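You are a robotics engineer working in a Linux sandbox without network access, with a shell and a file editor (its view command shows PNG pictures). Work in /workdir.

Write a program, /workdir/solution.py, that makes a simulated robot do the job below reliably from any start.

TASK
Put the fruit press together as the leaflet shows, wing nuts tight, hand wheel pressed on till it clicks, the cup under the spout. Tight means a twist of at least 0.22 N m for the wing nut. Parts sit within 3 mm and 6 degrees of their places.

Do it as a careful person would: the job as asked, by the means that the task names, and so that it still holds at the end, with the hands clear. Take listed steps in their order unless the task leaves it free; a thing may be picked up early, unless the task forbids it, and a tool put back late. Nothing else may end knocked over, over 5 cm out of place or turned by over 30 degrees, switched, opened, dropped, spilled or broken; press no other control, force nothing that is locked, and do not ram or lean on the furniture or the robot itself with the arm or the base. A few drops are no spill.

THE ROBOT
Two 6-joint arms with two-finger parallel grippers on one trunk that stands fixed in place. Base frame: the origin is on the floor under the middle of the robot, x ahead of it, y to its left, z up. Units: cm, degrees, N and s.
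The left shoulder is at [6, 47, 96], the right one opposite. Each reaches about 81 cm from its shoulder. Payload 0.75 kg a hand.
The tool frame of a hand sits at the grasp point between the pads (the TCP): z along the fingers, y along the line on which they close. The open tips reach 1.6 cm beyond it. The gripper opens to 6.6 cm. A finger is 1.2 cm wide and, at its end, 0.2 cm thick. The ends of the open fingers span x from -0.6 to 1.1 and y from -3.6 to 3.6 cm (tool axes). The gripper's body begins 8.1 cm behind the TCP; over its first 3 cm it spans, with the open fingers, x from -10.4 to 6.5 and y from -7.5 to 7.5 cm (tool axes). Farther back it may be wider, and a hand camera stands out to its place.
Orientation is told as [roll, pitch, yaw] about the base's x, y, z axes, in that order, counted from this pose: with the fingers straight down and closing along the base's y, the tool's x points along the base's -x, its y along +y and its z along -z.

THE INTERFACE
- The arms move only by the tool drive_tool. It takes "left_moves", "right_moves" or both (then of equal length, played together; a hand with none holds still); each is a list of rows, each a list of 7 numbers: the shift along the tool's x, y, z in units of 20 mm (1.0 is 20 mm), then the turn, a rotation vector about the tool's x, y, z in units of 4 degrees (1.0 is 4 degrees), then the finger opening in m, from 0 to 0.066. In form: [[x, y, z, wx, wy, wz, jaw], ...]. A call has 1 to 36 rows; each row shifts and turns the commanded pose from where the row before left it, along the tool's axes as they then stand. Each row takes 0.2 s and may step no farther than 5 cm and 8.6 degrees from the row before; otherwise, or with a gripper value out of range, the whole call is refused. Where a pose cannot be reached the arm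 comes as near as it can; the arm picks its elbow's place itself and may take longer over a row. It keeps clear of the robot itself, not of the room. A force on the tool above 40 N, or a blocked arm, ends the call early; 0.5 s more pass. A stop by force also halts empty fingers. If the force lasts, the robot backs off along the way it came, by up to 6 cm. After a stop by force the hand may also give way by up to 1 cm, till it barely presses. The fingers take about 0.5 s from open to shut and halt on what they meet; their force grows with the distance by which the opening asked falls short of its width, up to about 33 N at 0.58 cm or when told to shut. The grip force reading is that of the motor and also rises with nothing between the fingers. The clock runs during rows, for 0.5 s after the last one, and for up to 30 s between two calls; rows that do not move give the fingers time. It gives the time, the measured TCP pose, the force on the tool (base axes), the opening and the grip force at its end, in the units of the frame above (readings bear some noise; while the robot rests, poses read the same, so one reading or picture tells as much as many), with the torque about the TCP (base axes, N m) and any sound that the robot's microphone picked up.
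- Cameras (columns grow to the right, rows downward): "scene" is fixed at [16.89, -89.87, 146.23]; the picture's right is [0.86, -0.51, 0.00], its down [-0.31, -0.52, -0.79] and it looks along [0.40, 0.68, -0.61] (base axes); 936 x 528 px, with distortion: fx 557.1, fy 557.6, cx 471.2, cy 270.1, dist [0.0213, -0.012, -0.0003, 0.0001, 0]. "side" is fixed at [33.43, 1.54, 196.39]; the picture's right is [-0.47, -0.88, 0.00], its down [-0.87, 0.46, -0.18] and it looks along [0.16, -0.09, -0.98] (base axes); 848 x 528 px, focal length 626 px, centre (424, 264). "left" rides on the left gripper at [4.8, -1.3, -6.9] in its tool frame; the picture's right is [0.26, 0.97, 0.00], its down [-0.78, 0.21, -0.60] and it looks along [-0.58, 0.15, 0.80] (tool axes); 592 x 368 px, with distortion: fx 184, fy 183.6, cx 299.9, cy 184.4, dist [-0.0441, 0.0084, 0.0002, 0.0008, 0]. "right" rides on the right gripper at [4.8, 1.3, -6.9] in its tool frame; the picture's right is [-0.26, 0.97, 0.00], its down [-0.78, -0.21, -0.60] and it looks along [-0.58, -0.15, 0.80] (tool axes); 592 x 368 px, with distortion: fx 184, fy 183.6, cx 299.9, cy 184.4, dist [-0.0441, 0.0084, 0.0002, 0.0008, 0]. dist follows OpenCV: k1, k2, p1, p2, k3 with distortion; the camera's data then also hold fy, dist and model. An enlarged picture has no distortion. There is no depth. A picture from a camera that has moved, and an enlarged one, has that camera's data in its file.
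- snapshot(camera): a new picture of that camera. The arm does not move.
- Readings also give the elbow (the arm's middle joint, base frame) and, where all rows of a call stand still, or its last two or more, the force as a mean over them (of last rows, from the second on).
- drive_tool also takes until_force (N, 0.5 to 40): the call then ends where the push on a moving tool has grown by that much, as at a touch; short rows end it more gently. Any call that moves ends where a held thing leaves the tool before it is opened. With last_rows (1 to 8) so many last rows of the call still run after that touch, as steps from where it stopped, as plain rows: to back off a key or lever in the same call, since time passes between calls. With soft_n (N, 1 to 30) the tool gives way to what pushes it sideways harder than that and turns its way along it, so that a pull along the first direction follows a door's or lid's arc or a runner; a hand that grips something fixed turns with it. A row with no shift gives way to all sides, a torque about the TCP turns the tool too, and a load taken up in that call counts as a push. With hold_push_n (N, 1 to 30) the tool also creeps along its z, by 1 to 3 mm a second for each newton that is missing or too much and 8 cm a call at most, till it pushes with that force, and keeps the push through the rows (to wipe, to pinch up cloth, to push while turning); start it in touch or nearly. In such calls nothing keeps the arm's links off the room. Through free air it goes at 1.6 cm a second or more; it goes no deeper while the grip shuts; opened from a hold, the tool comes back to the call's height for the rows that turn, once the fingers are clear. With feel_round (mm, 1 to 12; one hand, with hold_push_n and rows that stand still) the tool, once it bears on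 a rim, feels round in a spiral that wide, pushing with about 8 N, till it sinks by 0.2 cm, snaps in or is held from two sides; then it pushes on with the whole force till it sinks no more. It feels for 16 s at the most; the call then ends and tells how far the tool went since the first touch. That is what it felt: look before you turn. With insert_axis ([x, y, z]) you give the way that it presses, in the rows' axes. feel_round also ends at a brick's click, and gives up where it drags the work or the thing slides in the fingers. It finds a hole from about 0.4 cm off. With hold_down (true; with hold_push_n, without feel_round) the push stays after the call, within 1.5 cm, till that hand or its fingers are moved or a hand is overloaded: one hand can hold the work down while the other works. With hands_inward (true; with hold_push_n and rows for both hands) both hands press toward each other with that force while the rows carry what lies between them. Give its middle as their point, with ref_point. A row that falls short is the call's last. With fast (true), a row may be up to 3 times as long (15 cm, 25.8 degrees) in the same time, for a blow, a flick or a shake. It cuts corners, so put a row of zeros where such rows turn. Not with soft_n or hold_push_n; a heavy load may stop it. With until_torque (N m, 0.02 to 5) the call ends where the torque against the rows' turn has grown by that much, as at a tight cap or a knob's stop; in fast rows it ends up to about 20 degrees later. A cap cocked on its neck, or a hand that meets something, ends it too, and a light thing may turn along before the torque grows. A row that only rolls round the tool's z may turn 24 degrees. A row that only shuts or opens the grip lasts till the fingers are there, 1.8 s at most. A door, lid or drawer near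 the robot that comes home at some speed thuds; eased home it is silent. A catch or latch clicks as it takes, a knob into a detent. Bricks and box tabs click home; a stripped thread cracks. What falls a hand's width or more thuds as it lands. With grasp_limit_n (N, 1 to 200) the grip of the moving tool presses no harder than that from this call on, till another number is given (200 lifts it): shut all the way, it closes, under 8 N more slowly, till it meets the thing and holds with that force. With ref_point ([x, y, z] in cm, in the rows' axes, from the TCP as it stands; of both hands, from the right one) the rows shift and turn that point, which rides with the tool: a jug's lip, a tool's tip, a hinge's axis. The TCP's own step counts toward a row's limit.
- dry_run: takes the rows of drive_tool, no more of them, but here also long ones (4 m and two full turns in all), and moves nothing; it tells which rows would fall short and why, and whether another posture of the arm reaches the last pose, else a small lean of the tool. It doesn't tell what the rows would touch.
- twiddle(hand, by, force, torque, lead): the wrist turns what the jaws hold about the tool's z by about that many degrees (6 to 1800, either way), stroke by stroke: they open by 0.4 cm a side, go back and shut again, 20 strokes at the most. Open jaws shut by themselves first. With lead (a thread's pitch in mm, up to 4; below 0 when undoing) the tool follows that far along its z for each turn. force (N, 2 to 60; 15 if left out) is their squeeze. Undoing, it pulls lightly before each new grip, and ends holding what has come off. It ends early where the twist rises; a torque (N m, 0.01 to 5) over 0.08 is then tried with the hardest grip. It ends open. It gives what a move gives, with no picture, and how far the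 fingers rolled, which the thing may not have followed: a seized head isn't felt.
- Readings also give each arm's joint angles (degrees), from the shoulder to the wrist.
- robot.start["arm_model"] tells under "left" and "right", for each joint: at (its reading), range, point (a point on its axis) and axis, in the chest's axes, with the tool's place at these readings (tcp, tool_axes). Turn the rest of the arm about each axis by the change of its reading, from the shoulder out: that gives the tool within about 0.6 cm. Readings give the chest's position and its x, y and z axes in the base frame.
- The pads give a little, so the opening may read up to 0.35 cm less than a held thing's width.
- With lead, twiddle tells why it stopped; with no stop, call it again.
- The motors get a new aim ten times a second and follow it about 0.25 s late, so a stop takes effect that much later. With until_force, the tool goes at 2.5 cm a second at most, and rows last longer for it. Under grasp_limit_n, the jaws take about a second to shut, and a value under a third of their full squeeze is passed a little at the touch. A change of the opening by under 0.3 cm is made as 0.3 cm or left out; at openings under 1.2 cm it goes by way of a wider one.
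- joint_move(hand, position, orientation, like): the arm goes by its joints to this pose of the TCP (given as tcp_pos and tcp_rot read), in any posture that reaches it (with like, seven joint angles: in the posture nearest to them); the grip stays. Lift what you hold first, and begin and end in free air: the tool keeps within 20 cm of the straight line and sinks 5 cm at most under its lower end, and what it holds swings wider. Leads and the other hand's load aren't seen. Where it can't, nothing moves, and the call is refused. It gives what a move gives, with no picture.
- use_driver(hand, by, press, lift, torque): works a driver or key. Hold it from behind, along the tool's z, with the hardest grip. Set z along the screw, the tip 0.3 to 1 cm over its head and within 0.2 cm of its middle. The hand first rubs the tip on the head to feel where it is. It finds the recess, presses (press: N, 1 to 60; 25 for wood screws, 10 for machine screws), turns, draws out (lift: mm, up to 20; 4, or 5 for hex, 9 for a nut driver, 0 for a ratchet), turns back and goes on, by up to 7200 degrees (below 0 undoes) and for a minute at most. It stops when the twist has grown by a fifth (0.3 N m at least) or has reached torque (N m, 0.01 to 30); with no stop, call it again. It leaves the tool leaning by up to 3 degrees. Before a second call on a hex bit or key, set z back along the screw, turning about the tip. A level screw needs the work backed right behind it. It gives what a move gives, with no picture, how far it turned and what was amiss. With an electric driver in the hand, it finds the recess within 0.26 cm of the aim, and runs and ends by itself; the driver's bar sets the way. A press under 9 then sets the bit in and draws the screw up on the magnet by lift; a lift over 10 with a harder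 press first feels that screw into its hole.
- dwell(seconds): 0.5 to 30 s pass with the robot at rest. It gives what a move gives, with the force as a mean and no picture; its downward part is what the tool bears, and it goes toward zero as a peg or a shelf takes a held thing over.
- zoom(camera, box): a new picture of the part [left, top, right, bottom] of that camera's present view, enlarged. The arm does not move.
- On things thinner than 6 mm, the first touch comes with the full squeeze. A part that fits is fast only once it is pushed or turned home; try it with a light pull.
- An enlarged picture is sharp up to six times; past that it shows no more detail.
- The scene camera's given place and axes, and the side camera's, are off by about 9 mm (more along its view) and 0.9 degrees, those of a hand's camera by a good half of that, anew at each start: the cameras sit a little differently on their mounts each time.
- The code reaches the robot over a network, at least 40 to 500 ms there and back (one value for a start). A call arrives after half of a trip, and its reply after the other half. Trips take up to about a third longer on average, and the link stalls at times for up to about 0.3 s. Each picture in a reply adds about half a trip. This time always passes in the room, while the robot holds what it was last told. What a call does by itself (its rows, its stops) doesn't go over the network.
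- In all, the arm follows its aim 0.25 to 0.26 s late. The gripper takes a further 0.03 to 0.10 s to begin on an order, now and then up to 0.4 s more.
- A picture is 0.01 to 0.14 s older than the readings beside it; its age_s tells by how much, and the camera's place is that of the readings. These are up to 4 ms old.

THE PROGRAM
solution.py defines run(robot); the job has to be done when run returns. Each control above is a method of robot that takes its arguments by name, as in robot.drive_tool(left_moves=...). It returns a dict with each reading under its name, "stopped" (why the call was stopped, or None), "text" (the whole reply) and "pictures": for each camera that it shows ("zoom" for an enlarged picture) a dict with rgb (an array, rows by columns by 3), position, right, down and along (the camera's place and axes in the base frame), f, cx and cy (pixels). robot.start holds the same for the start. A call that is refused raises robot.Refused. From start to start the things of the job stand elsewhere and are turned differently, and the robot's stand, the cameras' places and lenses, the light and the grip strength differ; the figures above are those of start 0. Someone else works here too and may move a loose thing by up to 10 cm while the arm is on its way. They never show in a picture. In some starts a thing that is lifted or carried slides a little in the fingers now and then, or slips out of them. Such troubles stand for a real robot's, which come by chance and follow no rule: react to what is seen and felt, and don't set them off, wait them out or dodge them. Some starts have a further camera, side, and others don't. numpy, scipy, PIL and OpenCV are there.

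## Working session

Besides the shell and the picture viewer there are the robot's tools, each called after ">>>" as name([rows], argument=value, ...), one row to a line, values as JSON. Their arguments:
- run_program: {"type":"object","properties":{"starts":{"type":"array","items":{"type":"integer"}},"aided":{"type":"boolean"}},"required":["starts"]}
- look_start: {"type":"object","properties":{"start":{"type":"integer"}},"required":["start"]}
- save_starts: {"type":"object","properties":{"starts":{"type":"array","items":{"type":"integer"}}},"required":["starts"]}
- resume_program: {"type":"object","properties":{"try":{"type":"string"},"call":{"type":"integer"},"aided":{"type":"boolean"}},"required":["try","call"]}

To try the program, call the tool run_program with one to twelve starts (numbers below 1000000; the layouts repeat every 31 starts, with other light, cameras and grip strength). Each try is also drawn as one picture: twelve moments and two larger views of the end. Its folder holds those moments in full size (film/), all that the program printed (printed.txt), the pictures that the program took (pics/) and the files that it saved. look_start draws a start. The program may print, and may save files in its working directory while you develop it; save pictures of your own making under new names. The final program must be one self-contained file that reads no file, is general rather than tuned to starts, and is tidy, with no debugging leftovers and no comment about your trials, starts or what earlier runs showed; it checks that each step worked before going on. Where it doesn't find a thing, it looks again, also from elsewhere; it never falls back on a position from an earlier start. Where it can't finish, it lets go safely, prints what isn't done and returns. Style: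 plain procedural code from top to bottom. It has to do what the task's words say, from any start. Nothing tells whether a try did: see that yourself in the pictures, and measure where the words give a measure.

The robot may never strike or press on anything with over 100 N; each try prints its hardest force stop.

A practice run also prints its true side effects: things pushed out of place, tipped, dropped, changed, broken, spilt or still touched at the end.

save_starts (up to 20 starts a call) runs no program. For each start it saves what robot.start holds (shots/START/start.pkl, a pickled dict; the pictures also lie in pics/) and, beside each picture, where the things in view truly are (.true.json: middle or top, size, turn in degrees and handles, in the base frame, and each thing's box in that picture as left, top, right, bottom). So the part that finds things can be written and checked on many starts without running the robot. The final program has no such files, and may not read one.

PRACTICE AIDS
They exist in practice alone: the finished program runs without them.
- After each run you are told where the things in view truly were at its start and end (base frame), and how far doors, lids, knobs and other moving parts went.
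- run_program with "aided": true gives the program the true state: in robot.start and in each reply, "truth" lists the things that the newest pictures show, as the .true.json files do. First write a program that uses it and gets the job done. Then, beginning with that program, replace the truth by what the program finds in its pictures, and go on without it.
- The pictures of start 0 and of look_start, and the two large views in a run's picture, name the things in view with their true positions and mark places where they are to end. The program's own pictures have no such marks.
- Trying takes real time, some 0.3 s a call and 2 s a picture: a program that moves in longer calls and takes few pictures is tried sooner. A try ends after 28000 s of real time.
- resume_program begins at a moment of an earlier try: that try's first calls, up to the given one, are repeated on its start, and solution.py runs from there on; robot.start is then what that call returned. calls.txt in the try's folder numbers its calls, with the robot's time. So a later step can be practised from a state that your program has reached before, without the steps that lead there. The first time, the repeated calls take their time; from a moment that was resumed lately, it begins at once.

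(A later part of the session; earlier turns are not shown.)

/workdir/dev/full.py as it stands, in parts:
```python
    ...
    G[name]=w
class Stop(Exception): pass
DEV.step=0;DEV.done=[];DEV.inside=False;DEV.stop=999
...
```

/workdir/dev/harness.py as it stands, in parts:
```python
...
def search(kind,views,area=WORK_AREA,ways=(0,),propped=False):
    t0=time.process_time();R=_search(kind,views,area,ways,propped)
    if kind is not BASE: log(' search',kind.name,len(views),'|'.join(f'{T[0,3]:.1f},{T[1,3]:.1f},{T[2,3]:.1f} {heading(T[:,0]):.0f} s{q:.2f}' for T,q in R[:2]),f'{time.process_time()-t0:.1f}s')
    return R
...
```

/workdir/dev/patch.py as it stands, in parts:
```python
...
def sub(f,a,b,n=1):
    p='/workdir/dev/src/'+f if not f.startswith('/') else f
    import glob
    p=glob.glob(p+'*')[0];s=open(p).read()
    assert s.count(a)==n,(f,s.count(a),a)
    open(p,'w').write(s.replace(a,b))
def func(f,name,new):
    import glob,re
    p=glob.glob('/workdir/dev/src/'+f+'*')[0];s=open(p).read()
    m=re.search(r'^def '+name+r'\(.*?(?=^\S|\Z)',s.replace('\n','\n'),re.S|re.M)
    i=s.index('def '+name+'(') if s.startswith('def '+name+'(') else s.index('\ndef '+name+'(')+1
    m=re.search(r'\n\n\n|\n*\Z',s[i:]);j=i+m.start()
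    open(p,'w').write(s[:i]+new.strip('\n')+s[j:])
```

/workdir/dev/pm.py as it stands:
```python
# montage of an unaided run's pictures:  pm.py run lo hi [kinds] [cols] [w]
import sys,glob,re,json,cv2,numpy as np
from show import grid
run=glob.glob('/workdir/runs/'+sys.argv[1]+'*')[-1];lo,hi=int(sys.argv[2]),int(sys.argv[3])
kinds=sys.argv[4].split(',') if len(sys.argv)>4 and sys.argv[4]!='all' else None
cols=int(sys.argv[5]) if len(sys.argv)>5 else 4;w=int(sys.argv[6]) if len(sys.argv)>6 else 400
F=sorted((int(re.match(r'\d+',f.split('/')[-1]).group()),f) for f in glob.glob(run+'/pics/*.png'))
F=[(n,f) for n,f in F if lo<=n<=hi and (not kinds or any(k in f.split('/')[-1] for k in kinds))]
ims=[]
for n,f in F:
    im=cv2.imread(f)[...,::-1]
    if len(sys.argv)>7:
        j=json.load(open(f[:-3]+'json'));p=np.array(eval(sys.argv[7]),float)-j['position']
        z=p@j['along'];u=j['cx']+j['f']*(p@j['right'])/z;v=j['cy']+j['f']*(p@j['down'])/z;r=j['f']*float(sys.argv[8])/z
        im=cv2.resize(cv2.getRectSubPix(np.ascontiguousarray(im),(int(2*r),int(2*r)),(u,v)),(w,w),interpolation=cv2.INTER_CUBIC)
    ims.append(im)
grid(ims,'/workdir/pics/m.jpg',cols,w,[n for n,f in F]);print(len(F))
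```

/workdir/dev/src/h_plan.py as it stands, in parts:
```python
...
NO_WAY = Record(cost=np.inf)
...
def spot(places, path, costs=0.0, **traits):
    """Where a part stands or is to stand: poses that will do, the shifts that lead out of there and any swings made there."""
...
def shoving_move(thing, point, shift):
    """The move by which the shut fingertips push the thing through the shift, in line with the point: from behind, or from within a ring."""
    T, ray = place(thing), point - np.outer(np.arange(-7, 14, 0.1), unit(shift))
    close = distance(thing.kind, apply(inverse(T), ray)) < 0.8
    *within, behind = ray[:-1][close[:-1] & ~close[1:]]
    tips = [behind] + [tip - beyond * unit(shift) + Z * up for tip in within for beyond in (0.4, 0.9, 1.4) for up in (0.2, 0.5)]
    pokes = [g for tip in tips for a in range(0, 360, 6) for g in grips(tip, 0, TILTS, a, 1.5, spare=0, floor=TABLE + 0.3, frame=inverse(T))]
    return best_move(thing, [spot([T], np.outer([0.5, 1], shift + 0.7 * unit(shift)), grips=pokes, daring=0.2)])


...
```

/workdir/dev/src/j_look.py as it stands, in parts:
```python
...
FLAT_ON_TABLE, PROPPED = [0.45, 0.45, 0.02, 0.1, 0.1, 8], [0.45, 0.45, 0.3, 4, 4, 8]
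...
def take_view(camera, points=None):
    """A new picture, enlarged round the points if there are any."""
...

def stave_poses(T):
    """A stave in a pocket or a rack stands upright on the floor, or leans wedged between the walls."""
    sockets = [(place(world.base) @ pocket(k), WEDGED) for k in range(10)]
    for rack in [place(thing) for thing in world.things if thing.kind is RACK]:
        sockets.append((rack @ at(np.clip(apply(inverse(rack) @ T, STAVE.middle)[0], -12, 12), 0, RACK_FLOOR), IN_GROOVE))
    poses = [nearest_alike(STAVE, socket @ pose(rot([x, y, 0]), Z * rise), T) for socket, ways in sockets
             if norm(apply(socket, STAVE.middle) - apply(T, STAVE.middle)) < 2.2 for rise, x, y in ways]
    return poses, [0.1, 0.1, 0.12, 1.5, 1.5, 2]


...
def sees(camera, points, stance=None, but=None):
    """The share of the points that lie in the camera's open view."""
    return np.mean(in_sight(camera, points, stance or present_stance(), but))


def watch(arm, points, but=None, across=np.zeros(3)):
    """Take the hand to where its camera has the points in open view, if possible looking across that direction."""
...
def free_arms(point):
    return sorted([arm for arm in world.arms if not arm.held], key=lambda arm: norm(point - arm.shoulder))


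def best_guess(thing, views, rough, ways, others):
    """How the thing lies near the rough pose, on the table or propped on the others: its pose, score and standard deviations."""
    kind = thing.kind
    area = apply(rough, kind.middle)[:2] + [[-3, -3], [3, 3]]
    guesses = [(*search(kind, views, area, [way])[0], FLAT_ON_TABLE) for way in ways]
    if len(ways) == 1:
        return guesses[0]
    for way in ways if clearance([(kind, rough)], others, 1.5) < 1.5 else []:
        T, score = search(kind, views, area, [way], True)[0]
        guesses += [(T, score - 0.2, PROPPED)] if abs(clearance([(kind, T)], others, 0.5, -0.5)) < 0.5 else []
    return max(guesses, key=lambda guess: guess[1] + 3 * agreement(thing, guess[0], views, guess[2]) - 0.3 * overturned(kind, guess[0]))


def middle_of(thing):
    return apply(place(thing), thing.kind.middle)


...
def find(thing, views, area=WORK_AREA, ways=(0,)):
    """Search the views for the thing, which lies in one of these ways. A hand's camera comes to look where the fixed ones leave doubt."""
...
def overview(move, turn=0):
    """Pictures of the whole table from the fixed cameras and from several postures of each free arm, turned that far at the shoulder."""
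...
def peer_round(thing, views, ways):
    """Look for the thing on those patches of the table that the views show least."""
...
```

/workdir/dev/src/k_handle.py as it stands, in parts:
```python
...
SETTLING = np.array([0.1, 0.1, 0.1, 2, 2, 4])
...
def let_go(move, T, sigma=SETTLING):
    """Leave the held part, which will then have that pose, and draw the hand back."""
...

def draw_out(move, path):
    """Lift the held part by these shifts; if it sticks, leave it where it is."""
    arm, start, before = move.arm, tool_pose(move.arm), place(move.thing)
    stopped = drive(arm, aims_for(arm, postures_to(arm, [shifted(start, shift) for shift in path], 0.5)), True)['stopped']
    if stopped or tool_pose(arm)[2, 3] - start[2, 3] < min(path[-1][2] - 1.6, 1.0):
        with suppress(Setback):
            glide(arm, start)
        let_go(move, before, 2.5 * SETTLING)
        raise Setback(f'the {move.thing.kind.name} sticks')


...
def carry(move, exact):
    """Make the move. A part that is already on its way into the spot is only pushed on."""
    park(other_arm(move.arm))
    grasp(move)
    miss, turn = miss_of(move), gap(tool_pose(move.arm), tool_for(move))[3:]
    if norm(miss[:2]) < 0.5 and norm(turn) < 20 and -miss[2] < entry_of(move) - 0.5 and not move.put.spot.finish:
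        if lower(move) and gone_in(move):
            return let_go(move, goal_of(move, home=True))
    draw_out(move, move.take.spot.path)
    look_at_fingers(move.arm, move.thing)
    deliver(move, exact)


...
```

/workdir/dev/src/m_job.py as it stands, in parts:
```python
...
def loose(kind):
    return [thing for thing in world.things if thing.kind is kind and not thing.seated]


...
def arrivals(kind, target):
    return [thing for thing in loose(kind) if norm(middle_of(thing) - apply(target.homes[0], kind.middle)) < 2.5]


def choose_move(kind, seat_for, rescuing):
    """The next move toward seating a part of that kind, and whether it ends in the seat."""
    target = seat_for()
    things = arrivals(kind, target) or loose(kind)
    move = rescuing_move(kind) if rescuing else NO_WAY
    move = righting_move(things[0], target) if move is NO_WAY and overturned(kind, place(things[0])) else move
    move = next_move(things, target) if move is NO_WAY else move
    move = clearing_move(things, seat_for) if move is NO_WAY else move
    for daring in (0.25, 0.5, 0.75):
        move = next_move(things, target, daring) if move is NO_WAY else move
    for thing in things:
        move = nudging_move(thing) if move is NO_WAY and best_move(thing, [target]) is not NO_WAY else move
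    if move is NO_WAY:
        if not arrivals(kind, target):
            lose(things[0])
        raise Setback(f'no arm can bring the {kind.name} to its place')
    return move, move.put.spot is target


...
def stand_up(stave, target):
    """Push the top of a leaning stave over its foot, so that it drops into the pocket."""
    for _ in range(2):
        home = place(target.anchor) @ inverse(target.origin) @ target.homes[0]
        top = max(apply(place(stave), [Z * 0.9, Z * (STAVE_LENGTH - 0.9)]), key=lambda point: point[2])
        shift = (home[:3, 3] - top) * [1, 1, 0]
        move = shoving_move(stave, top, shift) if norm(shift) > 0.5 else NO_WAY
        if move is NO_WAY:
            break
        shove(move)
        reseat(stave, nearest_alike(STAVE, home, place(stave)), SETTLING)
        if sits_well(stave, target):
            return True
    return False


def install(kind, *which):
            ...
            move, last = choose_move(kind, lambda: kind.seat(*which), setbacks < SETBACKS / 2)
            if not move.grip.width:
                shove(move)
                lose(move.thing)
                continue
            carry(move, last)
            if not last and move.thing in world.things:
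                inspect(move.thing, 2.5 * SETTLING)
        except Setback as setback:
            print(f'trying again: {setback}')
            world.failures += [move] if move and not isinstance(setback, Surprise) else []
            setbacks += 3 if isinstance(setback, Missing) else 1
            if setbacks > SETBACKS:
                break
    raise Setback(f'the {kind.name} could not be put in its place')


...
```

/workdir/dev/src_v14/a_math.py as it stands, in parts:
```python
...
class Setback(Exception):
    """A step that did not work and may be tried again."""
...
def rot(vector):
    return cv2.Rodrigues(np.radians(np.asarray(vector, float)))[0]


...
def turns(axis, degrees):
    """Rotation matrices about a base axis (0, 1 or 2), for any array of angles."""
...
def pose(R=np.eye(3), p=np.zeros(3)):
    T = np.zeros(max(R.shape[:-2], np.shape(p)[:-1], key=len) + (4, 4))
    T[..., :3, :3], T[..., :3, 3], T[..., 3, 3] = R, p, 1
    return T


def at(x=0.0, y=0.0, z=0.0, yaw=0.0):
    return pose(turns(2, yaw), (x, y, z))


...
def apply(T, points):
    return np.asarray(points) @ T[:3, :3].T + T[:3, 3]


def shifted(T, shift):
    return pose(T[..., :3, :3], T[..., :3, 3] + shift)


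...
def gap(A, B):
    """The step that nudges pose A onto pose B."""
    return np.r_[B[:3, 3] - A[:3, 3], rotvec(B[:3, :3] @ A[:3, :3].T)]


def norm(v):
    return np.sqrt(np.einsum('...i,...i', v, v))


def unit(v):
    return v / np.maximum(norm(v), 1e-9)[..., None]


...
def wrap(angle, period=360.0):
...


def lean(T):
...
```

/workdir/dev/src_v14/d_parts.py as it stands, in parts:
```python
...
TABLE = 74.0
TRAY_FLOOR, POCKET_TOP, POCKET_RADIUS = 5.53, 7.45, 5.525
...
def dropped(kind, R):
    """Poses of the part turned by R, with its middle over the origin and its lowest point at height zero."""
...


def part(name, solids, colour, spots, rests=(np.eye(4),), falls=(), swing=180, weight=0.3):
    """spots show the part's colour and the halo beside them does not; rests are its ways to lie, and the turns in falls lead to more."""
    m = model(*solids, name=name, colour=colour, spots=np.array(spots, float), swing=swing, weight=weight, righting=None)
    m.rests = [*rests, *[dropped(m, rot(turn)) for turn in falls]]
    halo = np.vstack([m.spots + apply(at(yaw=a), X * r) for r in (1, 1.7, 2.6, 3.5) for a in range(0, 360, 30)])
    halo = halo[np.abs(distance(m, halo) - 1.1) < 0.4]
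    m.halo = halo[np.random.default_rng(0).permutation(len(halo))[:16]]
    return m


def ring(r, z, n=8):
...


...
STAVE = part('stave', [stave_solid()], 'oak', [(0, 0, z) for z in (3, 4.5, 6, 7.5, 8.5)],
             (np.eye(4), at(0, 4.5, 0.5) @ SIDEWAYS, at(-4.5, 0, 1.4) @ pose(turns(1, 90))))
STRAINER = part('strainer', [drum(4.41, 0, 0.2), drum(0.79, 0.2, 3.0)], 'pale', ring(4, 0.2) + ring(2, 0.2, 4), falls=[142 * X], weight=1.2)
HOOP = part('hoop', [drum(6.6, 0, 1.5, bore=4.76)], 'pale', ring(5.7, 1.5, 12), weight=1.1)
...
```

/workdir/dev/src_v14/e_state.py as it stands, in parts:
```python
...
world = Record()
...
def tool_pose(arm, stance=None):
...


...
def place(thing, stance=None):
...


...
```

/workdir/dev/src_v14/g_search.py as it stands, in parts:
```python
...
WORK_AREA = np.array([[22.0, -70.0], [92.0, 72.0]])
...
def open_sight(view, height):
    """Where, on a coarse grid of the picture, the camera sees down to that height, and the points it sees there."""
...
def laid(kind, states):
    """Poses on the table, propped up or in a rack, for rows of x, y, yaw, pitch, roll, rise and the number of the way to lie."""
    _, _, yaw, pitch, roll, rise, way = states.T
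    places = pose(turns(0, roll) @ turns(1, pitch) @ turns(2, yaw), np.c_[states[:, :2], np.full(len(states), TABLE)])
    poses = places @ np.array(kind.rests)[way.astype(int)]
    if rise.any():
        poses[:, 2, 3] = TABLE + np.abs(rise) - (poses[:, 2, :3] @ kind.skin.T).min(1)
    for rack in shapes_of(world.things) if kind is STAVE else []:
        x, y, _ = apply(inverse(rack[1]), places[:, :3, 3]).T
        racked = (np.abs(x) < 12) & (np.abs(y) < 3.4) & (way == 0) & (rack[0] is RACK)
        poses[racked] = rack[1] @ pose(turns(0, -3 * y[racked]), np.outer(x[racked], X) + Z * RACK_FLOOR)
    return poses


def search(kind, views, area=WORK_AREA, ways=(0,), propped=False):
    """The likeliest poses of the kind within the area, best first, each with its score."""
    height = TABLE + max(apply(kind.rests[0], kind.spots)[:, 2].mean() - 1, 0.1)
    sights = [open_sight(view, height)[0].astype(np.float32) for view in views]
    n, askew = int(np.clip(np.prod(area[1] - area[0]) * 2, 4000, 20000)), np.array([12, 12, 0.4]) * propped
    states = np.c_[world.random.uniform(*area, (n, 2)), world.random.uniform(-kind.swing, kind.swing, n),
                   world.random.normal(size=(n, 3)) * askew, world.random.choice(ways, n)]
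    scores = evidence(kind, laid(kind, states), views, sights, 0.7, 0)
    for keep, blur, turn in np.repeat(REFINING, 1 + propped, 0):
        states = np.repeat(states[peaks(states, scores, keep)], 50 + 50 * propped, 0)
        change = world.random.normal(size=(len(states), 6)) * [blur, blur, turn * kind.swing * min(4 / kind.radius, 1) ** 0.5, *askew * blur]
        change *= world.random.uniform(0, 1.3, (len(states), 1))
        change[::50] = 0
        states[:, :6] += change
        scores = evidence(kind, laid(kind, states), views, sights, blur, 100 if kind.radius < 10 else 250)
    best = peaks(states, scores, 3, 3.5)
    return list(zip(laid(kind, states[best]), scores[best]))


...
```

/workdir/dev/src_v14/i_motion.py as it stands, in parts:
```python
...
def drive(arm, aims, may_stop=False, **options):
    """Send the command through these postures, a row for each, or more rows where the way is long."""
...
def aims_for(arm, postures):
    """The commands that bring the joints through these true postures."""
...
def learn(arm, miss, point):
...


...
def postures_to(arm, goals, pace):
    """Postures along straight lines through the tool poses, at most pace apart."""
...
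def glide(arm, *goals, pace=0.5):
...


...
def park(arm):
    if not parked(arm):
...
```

View /workdir/pics/m.jpg

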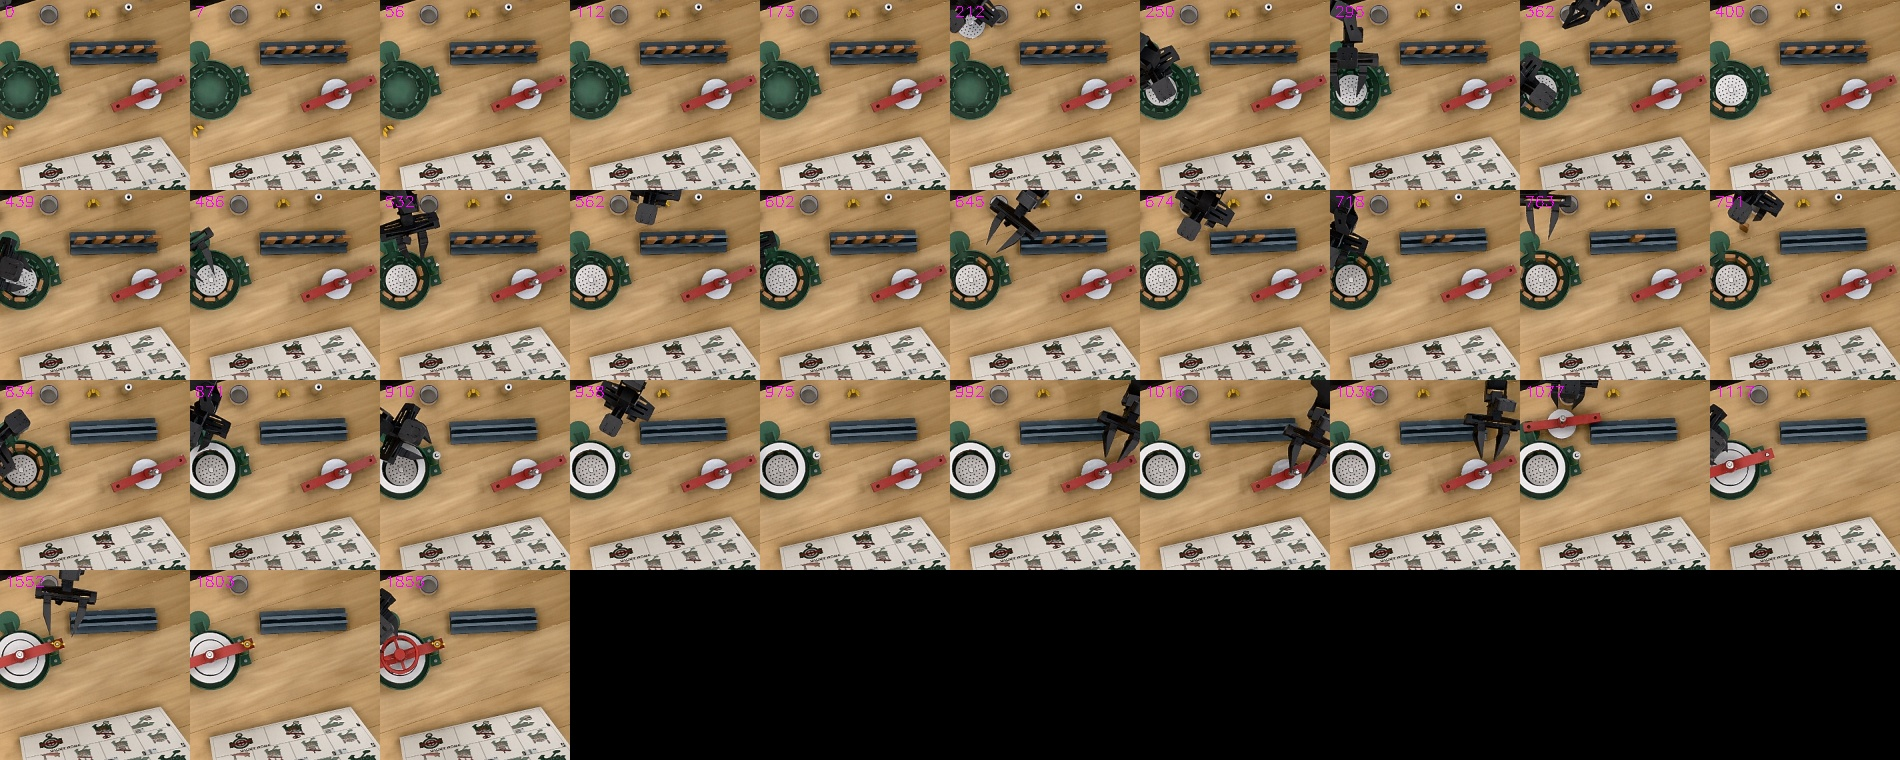

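```bash
cd /workdir/dev; python pm.py 074_start1054 976 1118 zoom 8 240; awk '{if(NR>1){d=$2-p; printf "%s:%.1f%s ", $1, d, ($4=="drive_tool"?"":substr($4,1,1))}; p=$2}' ../runs/074_start1054/calls.txt | tr ' ' '\n' | sed -n '935,1085p' | tr '\n' ' '; cat src/l_fasten.py
```

```text
38
936:1.6 937:2.4 938:1.3 939:1.2 940:2.4 941:1.1 942:0.1s 943:0.2s 944:0.4z 945:0.2z 946:0.2z 947:2.1 948:4.5 949:1.0 950:0.1z 951:0.2z 952:4.0 953:4.4 954:1.0 955:0.2z 956:1.9 957:2.4 958:2.5 959:0.1z 960:1.5 961:2.4 962:1.3 963:1.2 964:2.7 965:1.0 966:0.1s 967:0.2s 968:0.5z 969:0.2z 970:0.2z 971:6.0 972:1.1 973:0.1z 974:0.2z 975:5.2 976:5.7 977:1.0 978:0.2z 979:1.9 980:2.4 981:0.2z 982:1.5 983:2.4 984:1.3 985:1.2 986:2.6 987:1.0 988:0.2s 989:0.1s 990:0.5z 991:0.2z 992:0.1z 993:2.6 994:4.1 995:1.0 996:0.1z 997:0.2z 998:5.5 999:2.8 1000:1.1 1001:0.1z 1002:2.0 1003:2.4 1004:0.1z 1005:1.6 1006:2.4 1007:2.4 1008:1.3 1009:2.2 1010:0.1z 1011:5.9 1012:1.0 1013:0.1z 1014:3.6 1015:2.6 1016:2.4 1017:2.4 1018:2.5 1019:2.4 1020:1.2 1021:1.0 1022:1.4 1023:2.5 1024:1.0 1025:0.1z 1026:0.2z 1027:0.5s 1028:0.1s 1029:1.8 1030:4.4 1031:1.2 1032:4.4 1033:1.0 1034:0.1z 1035:1.9 1036:2.4 1037:0.1z 1038:1.6 1039:2.4 1040:1.3 1041:2.2 1042:0.1z 1043:1.8 1044:3.9 1045:1.0 1046:0.2z 1047:1.3 1048:2.4 1049:1.1 1050:0.1z 1051:0.2z 1052:0.2z 1053:2.7 1054:2.5 1055:2.4 1056:2.4 1057:1.1 1058:1.4 1059:1.0 1060:1.4 1061:2.5 1062:1.0 1063:0.1z 1064:0.2z 1065:0.2z 1066:0.2z 1067:0.5s 1068:0.2s 1069:1.7 1070:3.5 1071:1.2 1072:3.7 1073:1.0 1074:0.1z 1075:1.7 1076:2.5 1077:0.2z 1078:1.6 1079:2.5 1080:0.8 1081:1.1 1082:1.8 1083:2.3 1084:0.1z 1085:7.6 1086:1.1 

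# ---------------------------------------------------------------- wing nuts and hand wheel
# A nut is turned by the level hand, which swings about the post and takes a new grip for each stroke.

PILOT, PITCH, NUT_TRAVEL, WING_HEIGHT = 0.13, 0.125, 0.92, 1.7
MOST_TWIST, ENOUGH_TWIST, PRYING_TWIST, SLIPPING_TWIST, FIRST_TURN = 0.7, 0.42, 0.27, 0.2, 66


def post_top(side):
    return place(world.base) @ at(0, side * POST_Y, POST_TOP)


def level_tool(side, azimuth, height):
    """The tool that reaches past the post from that side, its pads that high over the post's top."""
    R = turns(2, azimuth + 180) @ turns(1, 90)
    return post_top(side) @ pose(R, Z * height - R @ [PAD_X_OFFSET, 0, -0.4])


def azimuth_of(arm):
    return heading(place(world.base)[:3, :3].T @ -tool_pose(arm)[:3, 2]) % 360


def swing_range(arm, side):
    """The least and the greatest azimuth from which the level hand can work at the post."""
    others = scenery(shapes_of([t for t in world.things if t.kind is not NUT and not t.hand]) + room())
    middle, ends = heading(apply(inverse(post_top(side)), arm.shoulder)) % 360, []
    for sign in (-1, 1):
        reach, q = 0, NEUTRAL
        while reach < 66:
            q = joints_for(arm, level_tool(side, middle + sign * (reach + 2), 0.85), q)
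            if strain(arm, q) == np.inf or room_left(arm, q, 5.2, others) < TIGHT:
                break
            reach += 2
        ends.append(middle + sign * reach)
    return ends


def nut_arm(side):
    return max(world.arms, key=lambda arm: np.ptp(swing_range(arm, side)) + side * arm.shoulder[1] / 4)


def nut_seat(side=1):
    return seat(at(0, side * POST_Y, POST_TOP - PILOT), ROUND, PILOT, grips=NUT.square_grips, finish=lambda move: start_thread(move, side),
                swings=[about_post(side, share * FIRST_TURN) for share in (1 / 3, 2 / 3, 1)])


def about_post(side, turn):
    """The motion that screws a nut that far down the post."""
    return post_top(side) @ at(yaw=-turn) @ inverse(post_top(side))


def start_thread(move, side):
    """Turn the held nut on the post's tip, pressing lightly; a pull tells whether the thread has taken."""
    arm = move.arm
    arc = [shifted(about_post(side, turn) @ tool_pose(arm), -0.4 * Z) for turn in np.linspace(0, FIRST_TURN, 24)]
    glide(arm, *arc)
    down = tool_pose(arm)
    glide(arm, shifted(down, Z * 0.9))
    if tool_pose(arm)[2, 3] - down[2, 3] < 0.35:
        move.put.spot.homes = about_post(side, FIRST_TURN) @ np.array(move.put.spot.homes)
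        return True
    glide(arm, *[shifted(T, Z * 1.3) for T in arc[::-1]])
    return False


def swing(arm, side, azimuth, height, jaw, **options):
    """Swing the level hand about the post, or about the nut where it has hold of it; tells the twist that the arm then reads."""
    start, postures = azimuth_of(arm), [true_joints(arm)]
    meant = level_tool(side, start, height)
    drawn = meant[:3, :3] @ ((inverse(meant) @ tool_pose(arm))[:3, 3] * [0, 1, 0.5]) * (0.2 < arm.opening < 4)
    for share in easing(int(abs(azimuth - start) / 7.2) + 3):
        postures.append(joints_for(arm, shifted(level_tool(side, start + (azimuth - start) * share, height), drawn), postures[-1]))
    arm.jaw = jaw
    reply = drive(arm, aims_for(arm, postures[1:]), jaw == 0, **options)
    if reply['stopped']:
        return np.inf if 'torque' in reply['stopped'] else np.nan
    return reply[arm.name + '_ft_torque'][2]


def take_hold(arm, side, azimuth, level):
    """Swing the open hand back and shut it on the nut. What it misses after a stop tells the command that the robot has set."""
    goal, hub = level_tool(side, azimuth, level), apply(post_top(side), Z * level)
    for attempt in range(8):
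        swing(arm, side, azimuth, level, 5.2)
        miss = gap(tool_pose(arm), goal)
        if arm.astray:
            arm.aim, arm.astray = arm.aim - correction(arm, miss, hub), False
        else:
            learn(arm, 0.5 * miss, hub)
        if norm(miss[:3]) < 0.45 + 0.1 * attempt and not shut(arm, 22)['stopped'] and arm.opening > 0.3:
            return True
        set_jaws(arm, 5.2, may_stop=True, grasp_limit_n=200)
        swing(arm, side, azimuth - 25, level, 5.2)
    return False


def stroke(arm, side, level, steps, idle):
    """Turn the held nut step by step. Tells 1 if it resists and pries the jaws apart, or 0.5 if they slip on the tips of its wings,
    and the twist. A twist in the last step alone may come from the hand brushing the spindle."""
    narrowest, slipping = arm.opening, False
    for azimuth, readings in zip(steps, idle):
        reading = swing(arm, side, azimuth, level, 0, grasp_limit_n=200 if arm.opening > 1.6 else 22, until_torque=MOST_TWIST)
        twist, narrowest = reading - np.median(readings), min(narrowest, arm.opening)
        if arm.opening > 1.35 and (twist > PRYING_TWIST and arm.opening > narrowest + 0.3 or twist > ENOUGH_TWIST and azimuth > steps[-1]):
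            return 1, min(twist, MOST_TWIST)
        if not twist < ENOUGH_TWIST:
            break
        if slipping and twist > SLIPPING_TWIST:
            return 0.5, twist
        slipping = arm.opening > 2.9 and twist > SLIPPING_TWIST
        readings += [reading] if twist < SLIPPING_TWIST else []
    return 0, 0.0


def tighten(arm, nut, side, allowance):
    """Run the nut down stroke by stroke until the twist has grown well over that of the idle swing, and see that it is down on the yoke."""
    low, high = swing_range(arm, side)
    steps, proof = np.linspace(high, low, 2 + int((high - low) / 15))[1:], 0
    depth = post_top(side)[2, 3] - place(nut)[2, 3]
    park(other_arm(arm))
    set_jaws(arm, 5.2, may_stop=True, grasp_limit_n=200)
    tool = level_tool(side, (low + high) / 2, WING_HEIGHT - depth)
    near(arm, tool, -4.5 * tool[:3, 2], NEUTRAL)
    glide(arm, shifted(tool, -4.5 * tool[:3, 2]), tool)
    swing(arm, side, high, WING_HEIGHT - depth, 5.2)
    idle = [[swing(arm, side, azimuth, WING_HEIGHT - depth, 5.2)] for azimuth in steps]
    for _ in range(48):
        if proof >= 1 or not take_hold(arm, side, high, WING_HEIGHT - depth):
            break
        over_hub = arm.opening < 0.7
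        more, twist = stroke(arm, side, WING_HEIGHT - depth, steps, idle)
        proof += more
        depth = NUT_TRAVEL if proof else min(depth + PITCH * ((0.5 if high - low > 105 else 0.25) + over_hub), NUT_TRAVEL)
        reseat(nut, post_top(side) @ at(z=-depth, yaw=azimuth_of(arm) + 90 * (arm.opening > 2.9)), [0.05, 0.05, 0.25, 1, 1, 15])
        if proof:
            rest(arm)
        set_jaws(arm, 5.2, may_stop=True, grasp_limit_n=200)
    run_back(arm, -4.5 * tool_pose(arm)[:3, 2])
    arm.astray = True
    inspect(nut, [0, 0, 0.3, 0, 0, 20])
    depth = post_top(side)[2, 3] - place(nut)[2, 3]
    if proof < 1 or depth < NUT_TRAVEL - allowance:
        raise Setback('the wing nut is still loose')
    print(f'a wing nut is tight: {twist:.2f} N m, {10 * depth:.1f} mm down its post')


def wheel_seat():
    yoke = next((thing for thing in world.things if thing.kind is YOKE and thing.seated), None)
    return seat(at(z=PIN_FOOT + YOKE_HOME * (not yoke)), WHEEL.alike, PIN_TOP - PIN_FOOT, anchor=yoke, finish=press_home)


def press_home(move):
    """Push the held wheel down, harder and harder until it clicks, righting any tilt and sideways push on the way."""
    arm, hub = move.arm, place(move.thing)[:3, 3]
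    reply = rest(arm)
    start, upright = arm.aim, tool_pose(arm)
    for force in np.minimum(np.arange(4, 46, 2.5), 36):
        surplus = (reply[arm.name + '_ft_force'] - Z * force) * [0.5, 0.5, 0.9]
        tilt = gap(tool_pose(arm), upright) * [0, 0, 0, 1, 1, 1]
        aim = arm.aim + bracing(arm, arm.q, surplus, hub - upright[:3, 3]) + correction(arm, tilt, hub)
        reply = drive(arm, np.linspace(arm.aim, aim, 4)[[1, 2, 3, 3]], True)
        clicked = 'snap' in reply['text'] or 'click' in reply['text']
        if clicked or reply['stopped']:
            break
    drive(arm, np.linspace(arm.aim, start, 7), True)
    if clicked:
        print('the hand wheel has clicked')
    return clicked
```

View /workdir/pics/m.jpg

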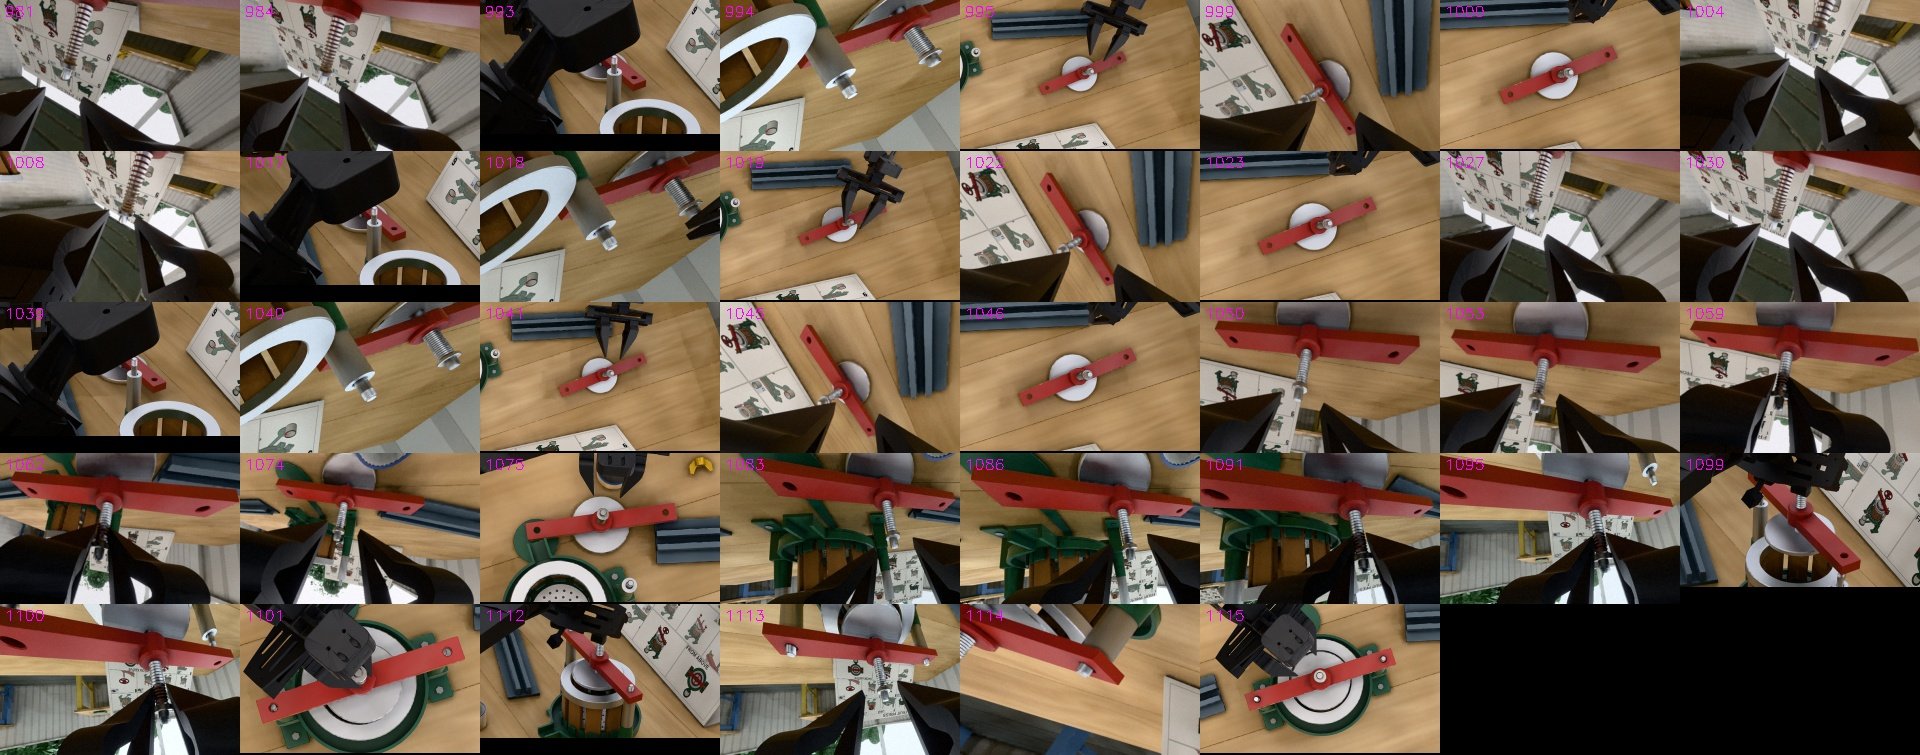

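```bash
cd /workdir/dev; cp -r src src_v15; cat > p46.py <<'EOF'
from patch import *
sub('d_','''    m.rests = [*rests, *[dropped(m, rot(turn)) for turn in falls]]
''','''    m.rests = [*rests, *[dropped(m, rot(turn)) for turn in falls]]
    m.floors = np.zeros(len(m.rests))
''')
sub('d_','''STRAINER = part(''','''STAVE.rests += [dropped(STAVE, turns(0, 90 - slope)) for slope in (0, 17, 45)]
STAVE.floors = np.r_[STAVE.floors, POCKET_TOP, TRAY_FLOOR, TRAY_FLOOR]
STRAINER = part(''')
sub('d_','''    """spots show the part's colour and the halo beside them does not; rests are its ways to lie, and the turns in falls lead to more."""
''','''    """spots show the part's colour and the halo beside them does not; rests are its ways to lie, and the turns in falls lead to more.
    Each rest has a floor: zero for the table, or a height in the press's tray."""
''')
sub('g_','''    """Poses on the table, propped up or in a rack, for''','''    """Poses on a floor, propped up or in a rack, for''')
sub('g_','''    places = pose(turns(0, roll) @ turns(1, pitch) @ turns(2, yaw), np.c_[states[:, :2], np.full(len(states), TABLE)])
''','''    floor = TABLE + kind.floors[way.astype(int)]
    places = pose(turns(0, roll) @ turns(1, pitch) @ turns(2, yaw), np.c_[states[:, :2], floor])
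''')
sub('g_','''poses[:, 2, 3] = TABLE + np.abs(rise)''','''poses[:, 2, 3] = floor + np.abs(rise)''')
sub('g_','''    height = TABLE + max(apply(kind.rests[0], kind.spots)[:, 2].mean() - 1, 0.1)
    sights = [open_sight(view, height)[0]''','''    height = POCKET_TOP + 0.3 if kind.floors[ways[0]] else max(apply(kind.rests[0], kind.spots)[:, 2].mean() - 1, 0.1)
    sights = [open_sight(view, TABLE + height)[0]''')
sub('j_','''    guesses = [(*search(kind, views, area, [way])[0], FLAT_ON_TABLE) for way in ways]
''','''    guesses = [(*search(kind, views, area, [way])[0], PROPPED if kind.floors[way] else FLAT_ON_TABLE) for way in ways]
''')
sub('j_','''             if norm(apply(socket, STAVE.middle) - apply(T, STAVE.middle)) < 2.2 for rise, x, y in ways]''',
'''             if norm(apply(socket, STAVE.middle) - apply(T, STAVE.middle)) < 2.2 and upright(T) for rise, x, y in ways]''')
sub('j_','''def stave_poses(T):
''','''def upright(T):
    return abs(wrap(lean(T), 180)) < 35


def stave_poses(T):
''')
func('j_','locate','''def search_round(thing, ground, reach, patch, ways):
    """Look for the thing within that reach of the pose ground: with the cameras as they are, then with each free hand over the patch."""
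    area, frame, views = ground[:2, 3] + [[-reach, -reach], [reach, reach]], apply(ground, ring(reach - 1 + thing.kind.radius / 2, 0)), []
    for arm in [None] + free_arms(ground[:3, 3]):
        if arm is None or watch(arm, patch):
            views += [take_view(camera, frame) for camera in world.cameras if sees(camera, patch) > 0.2]
            if find(thing, views, area, ways):
                return True
    return False


def locate(thing):
    """Find a lost thing: in the press's tray if it can lie there, near where it was, then anywhere."""
    centre, raised_ways, ways = thing.T[:3, 3], np.flatnonzero(thing.kind.floors), np.flatnonzero(thing.kind.floors == 0)
    ground, tray = at(*centre[:2], TABLE + 1), place(world.base) @ at(z=POCKET_TOP + 1.5)
    if len(raised_ways) and search_round(thing, tray, 8, apply(tray, ring(2, 0) + ring(4, 0)), raised_ways):
        return True
    if centre.any() and search_round(thing, ground, 14, apply(ground, ring(4, 0) + ring(10, 0)), ways):
        return True
    for arm in free_arms(centre):
        park(arm)
    views = overview(travel, world.random.uniform(-15, 0))
    return find(thing, views, WORK_AREA, ways) or peer_round(thing, views, ways)
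''')
sub('h_','''    *within, behind = ray[:-1][close[:-1] & ~close[1:]]
    tips = [behind] + [tip - beyond * unit(shift) + Z * up for tip in within for beyond in (0.4, 0.9, 1.4) for up in (0.2, 0.5)]
''','''    backs = ray[:-1][close[:-1] & ~close[1:]]
    if not len(backs):
        return NO_WAY
    tips = [backs[-1]] + [tip - beyond * unit(shift) + Z * up for tip in backs[:-1] for beyond in (0.4, 0.9, 1.4) for up in (0.2, 0.5)]
''')
func('k_','draw_out','''def draw_out(move, path, pulls=1):
    """Lift the held part by these shifts, with more lead at each new pull; if it sticks, leave it where it is."""
    arm, start, before = move.arm, tool_pose(move.arm), place(move.thing)
    for _ in range(pulls):
        stopped = drive(arm, aims_for(arm, postures_to(arm, [shifted(start, shift) for shift in path], 0.5)), True)['stopped']
        if stopped:
            break
        if tool_pose(arm)[2, 3] - start[2, 3] >= min(path[-1][2] - 1.6, 1.0):
            return
        if pulls > 1:
            learn(arm, 0.7 * gap(tool_pose(arm), shifted(start, path[-1])), start[:3, 3])
    with suppress(Setback):
        glide(arm, start)
    let_go(move, before, 2.5 * SETTLING)
    raise Setback(f'the {move.thing.kind.name} sticks')
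''')
sub('k_','''    draw_out(move, move.take.spot.path)
''','''    draw_out(move, move.take.spot.path, 3 if place(move.thing)[2, 3] < TABLE + 0.4 and not move.take.spot.rim else 1)
''')
sub('m_','''def choose_move(kind, seat_for, rescuing):
''','''def fallen_in(kind):
    """Loose parts that lie in the press's tray."""
    return [thing for thing in loose(kind) if norm(middle_of(thing) - apply(place(world.base), Z * 14)) < 10 and not upright(place(thing))]


def choose_move(kind, seat_for, rescuing):
''')
sub('m_','''    things = arrivals(kind, target) or loose(kind)
''','''    things = arrivals(kind, target) or rescuing and fallen_in(kind) or loose(kind)
''')
sub('m_','''if norm(shift) > 0.5 else NO_WAY''','''if norm(shift) > 0.5 and upright(place(stave)) else NO_WAY''')
sub('m_','''    except Setback as setback:
        print(f'giving up: {setback}; not done''','''    except Exception as trouble:
        print(f'giving up: {trouble}; not done''')
EOF
python p46.py; sed -i 's/class Stop(Exception)/class Stop(BaseException)/' full.py; grep -n "def lean" -A4 src/a_math.py; grep -n "class Stop\|def guarded" -A10 harness.py | head -40; grep -n "raised" src/*.py | head; cat build.py; sed -n '/^def set_up/,$p' src/e_state.py
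```

```text
108:def lean(T):
109-    return np.degrees(np.arccos(np.clip(T[2, 2], -1, 1)))
71:def guarded(f,robot):
72-    try: f(Proxy(robot))
73-    except Exception: log(traceback.format_exc());print(traceback.format_exc()[-600:])
74-    log(f'END real {time.time()-DEV.t0:.0f} cpu {time.process_time():.0f}')
75-_fb=find_base
76-def find_base(views):
77-    with open('views.pkl','wb') as f: P_(f).dump((vars(world),DEV.n,views))
78-    return _fb(views)
79-_search=search
80-def search(kind,views,area=WORK_AREA,ways=(0,),propped=False):
81-    t0=time.process_time();R=_search(kind,views,area,ways,propped)
src/h_plan.py:199:    """The grip's cost, raised by failed moves with it or its like."""
src/h_plan.py:429:def raised(arm, q, height):
src/h_plan.py:486:        for way in [[]] + [[raised(arm, start, z), raised(arm, goal, z)] for z in (88, 94, 100, 106, 112, 120)]:
src/j_look.py:282:    centre, raised_ways, ways = thing.T[:3, 3], np.flatnonzero(thing.kind.floors), np.flatnonzero(thing.kind.floors == 0)
src/j_look.py:284:    if len(raised_ways) and search_round(thing, tray, 8, apply(tray, ring(2, 0) + ring(4, 0)), raised_ways):
import glob,sys
s=''.join(open(f).read() for f in sorted(glob.glob('/workdir/dev/src/*.py')))
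compile(s,'solution.py','exec')
if sys.argv[1:]==['dev']: s="import sys;sys.path.insert(0,'/workdir/dev')\nfrom full import run\n"
open('/workdir/solution.py','w').write(s)
print(len(s.splitlines()),'lines')
def set_up(robot):
    start = robot.start
    world.robot, world.x, world.P = robot, np.zeros(0), np.zeros((0, 0))
    world.arms, world.cameras, world.things, world.lost, world.failures = [], [], [], [], []
    world.random = np.random.default_rng(0)
    for name, side in (('right', 1), ('left', -1)):
        shoulder = np.add(start['chest position'], start['arm_model'][name]['point'][1])
        arm = Record(name=name, mirror=np.array([side, 1, 1, side, 1, side]), shoulder=shoulder, held=None, bias=np.zeros(6), astray=False,
                     error=reserve(JOINT_ERROR), slack=reserve(JOINT_SLACK), stand=reserve([0.25, 0.25, 0.25]))
        arm.q, arm.opening, arm.jaw = read_joints(arm, start), start[name + '_finger_gap'], 6.6
        arm.fingers = new_thing(None, np.eye(4), [0.03, 0.03, 0.03, 0.1, 0.1, 0.1], arm)
        world.arms.append(arm)
    for name, picture in start['pictures'].items():
        arm = next((arm for arm in world.arms if arm.name == name), None)
        if arm:
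            mount = inverse(forward(arm, arm.q)) @ camera_pose(picture)
            camera = arm.camera = new_thing(None, mount, [0.35, 0.35, 0.35, 0.4, 0.4, 0.4], arm)
        else:
            camera = new_thing(None, camera_pose(picture), [0.8, 0.8, 0.8, 0.7, 0.7, 0.7])
        camera.name, camera.lens, camera.tables = name, lens_of(picture), []
        world.cameras.append(camera)


def lens_of(picture):
    return Record(f=np.array([picture['f'], picture.get('fy', picture['f'])]), size=np.array(picture['rgb'].shape[1::-1]),
                  centre=np.array([picture['cx'], picture['cy']]) - 0.5, dist=picture.get('dist'))
```

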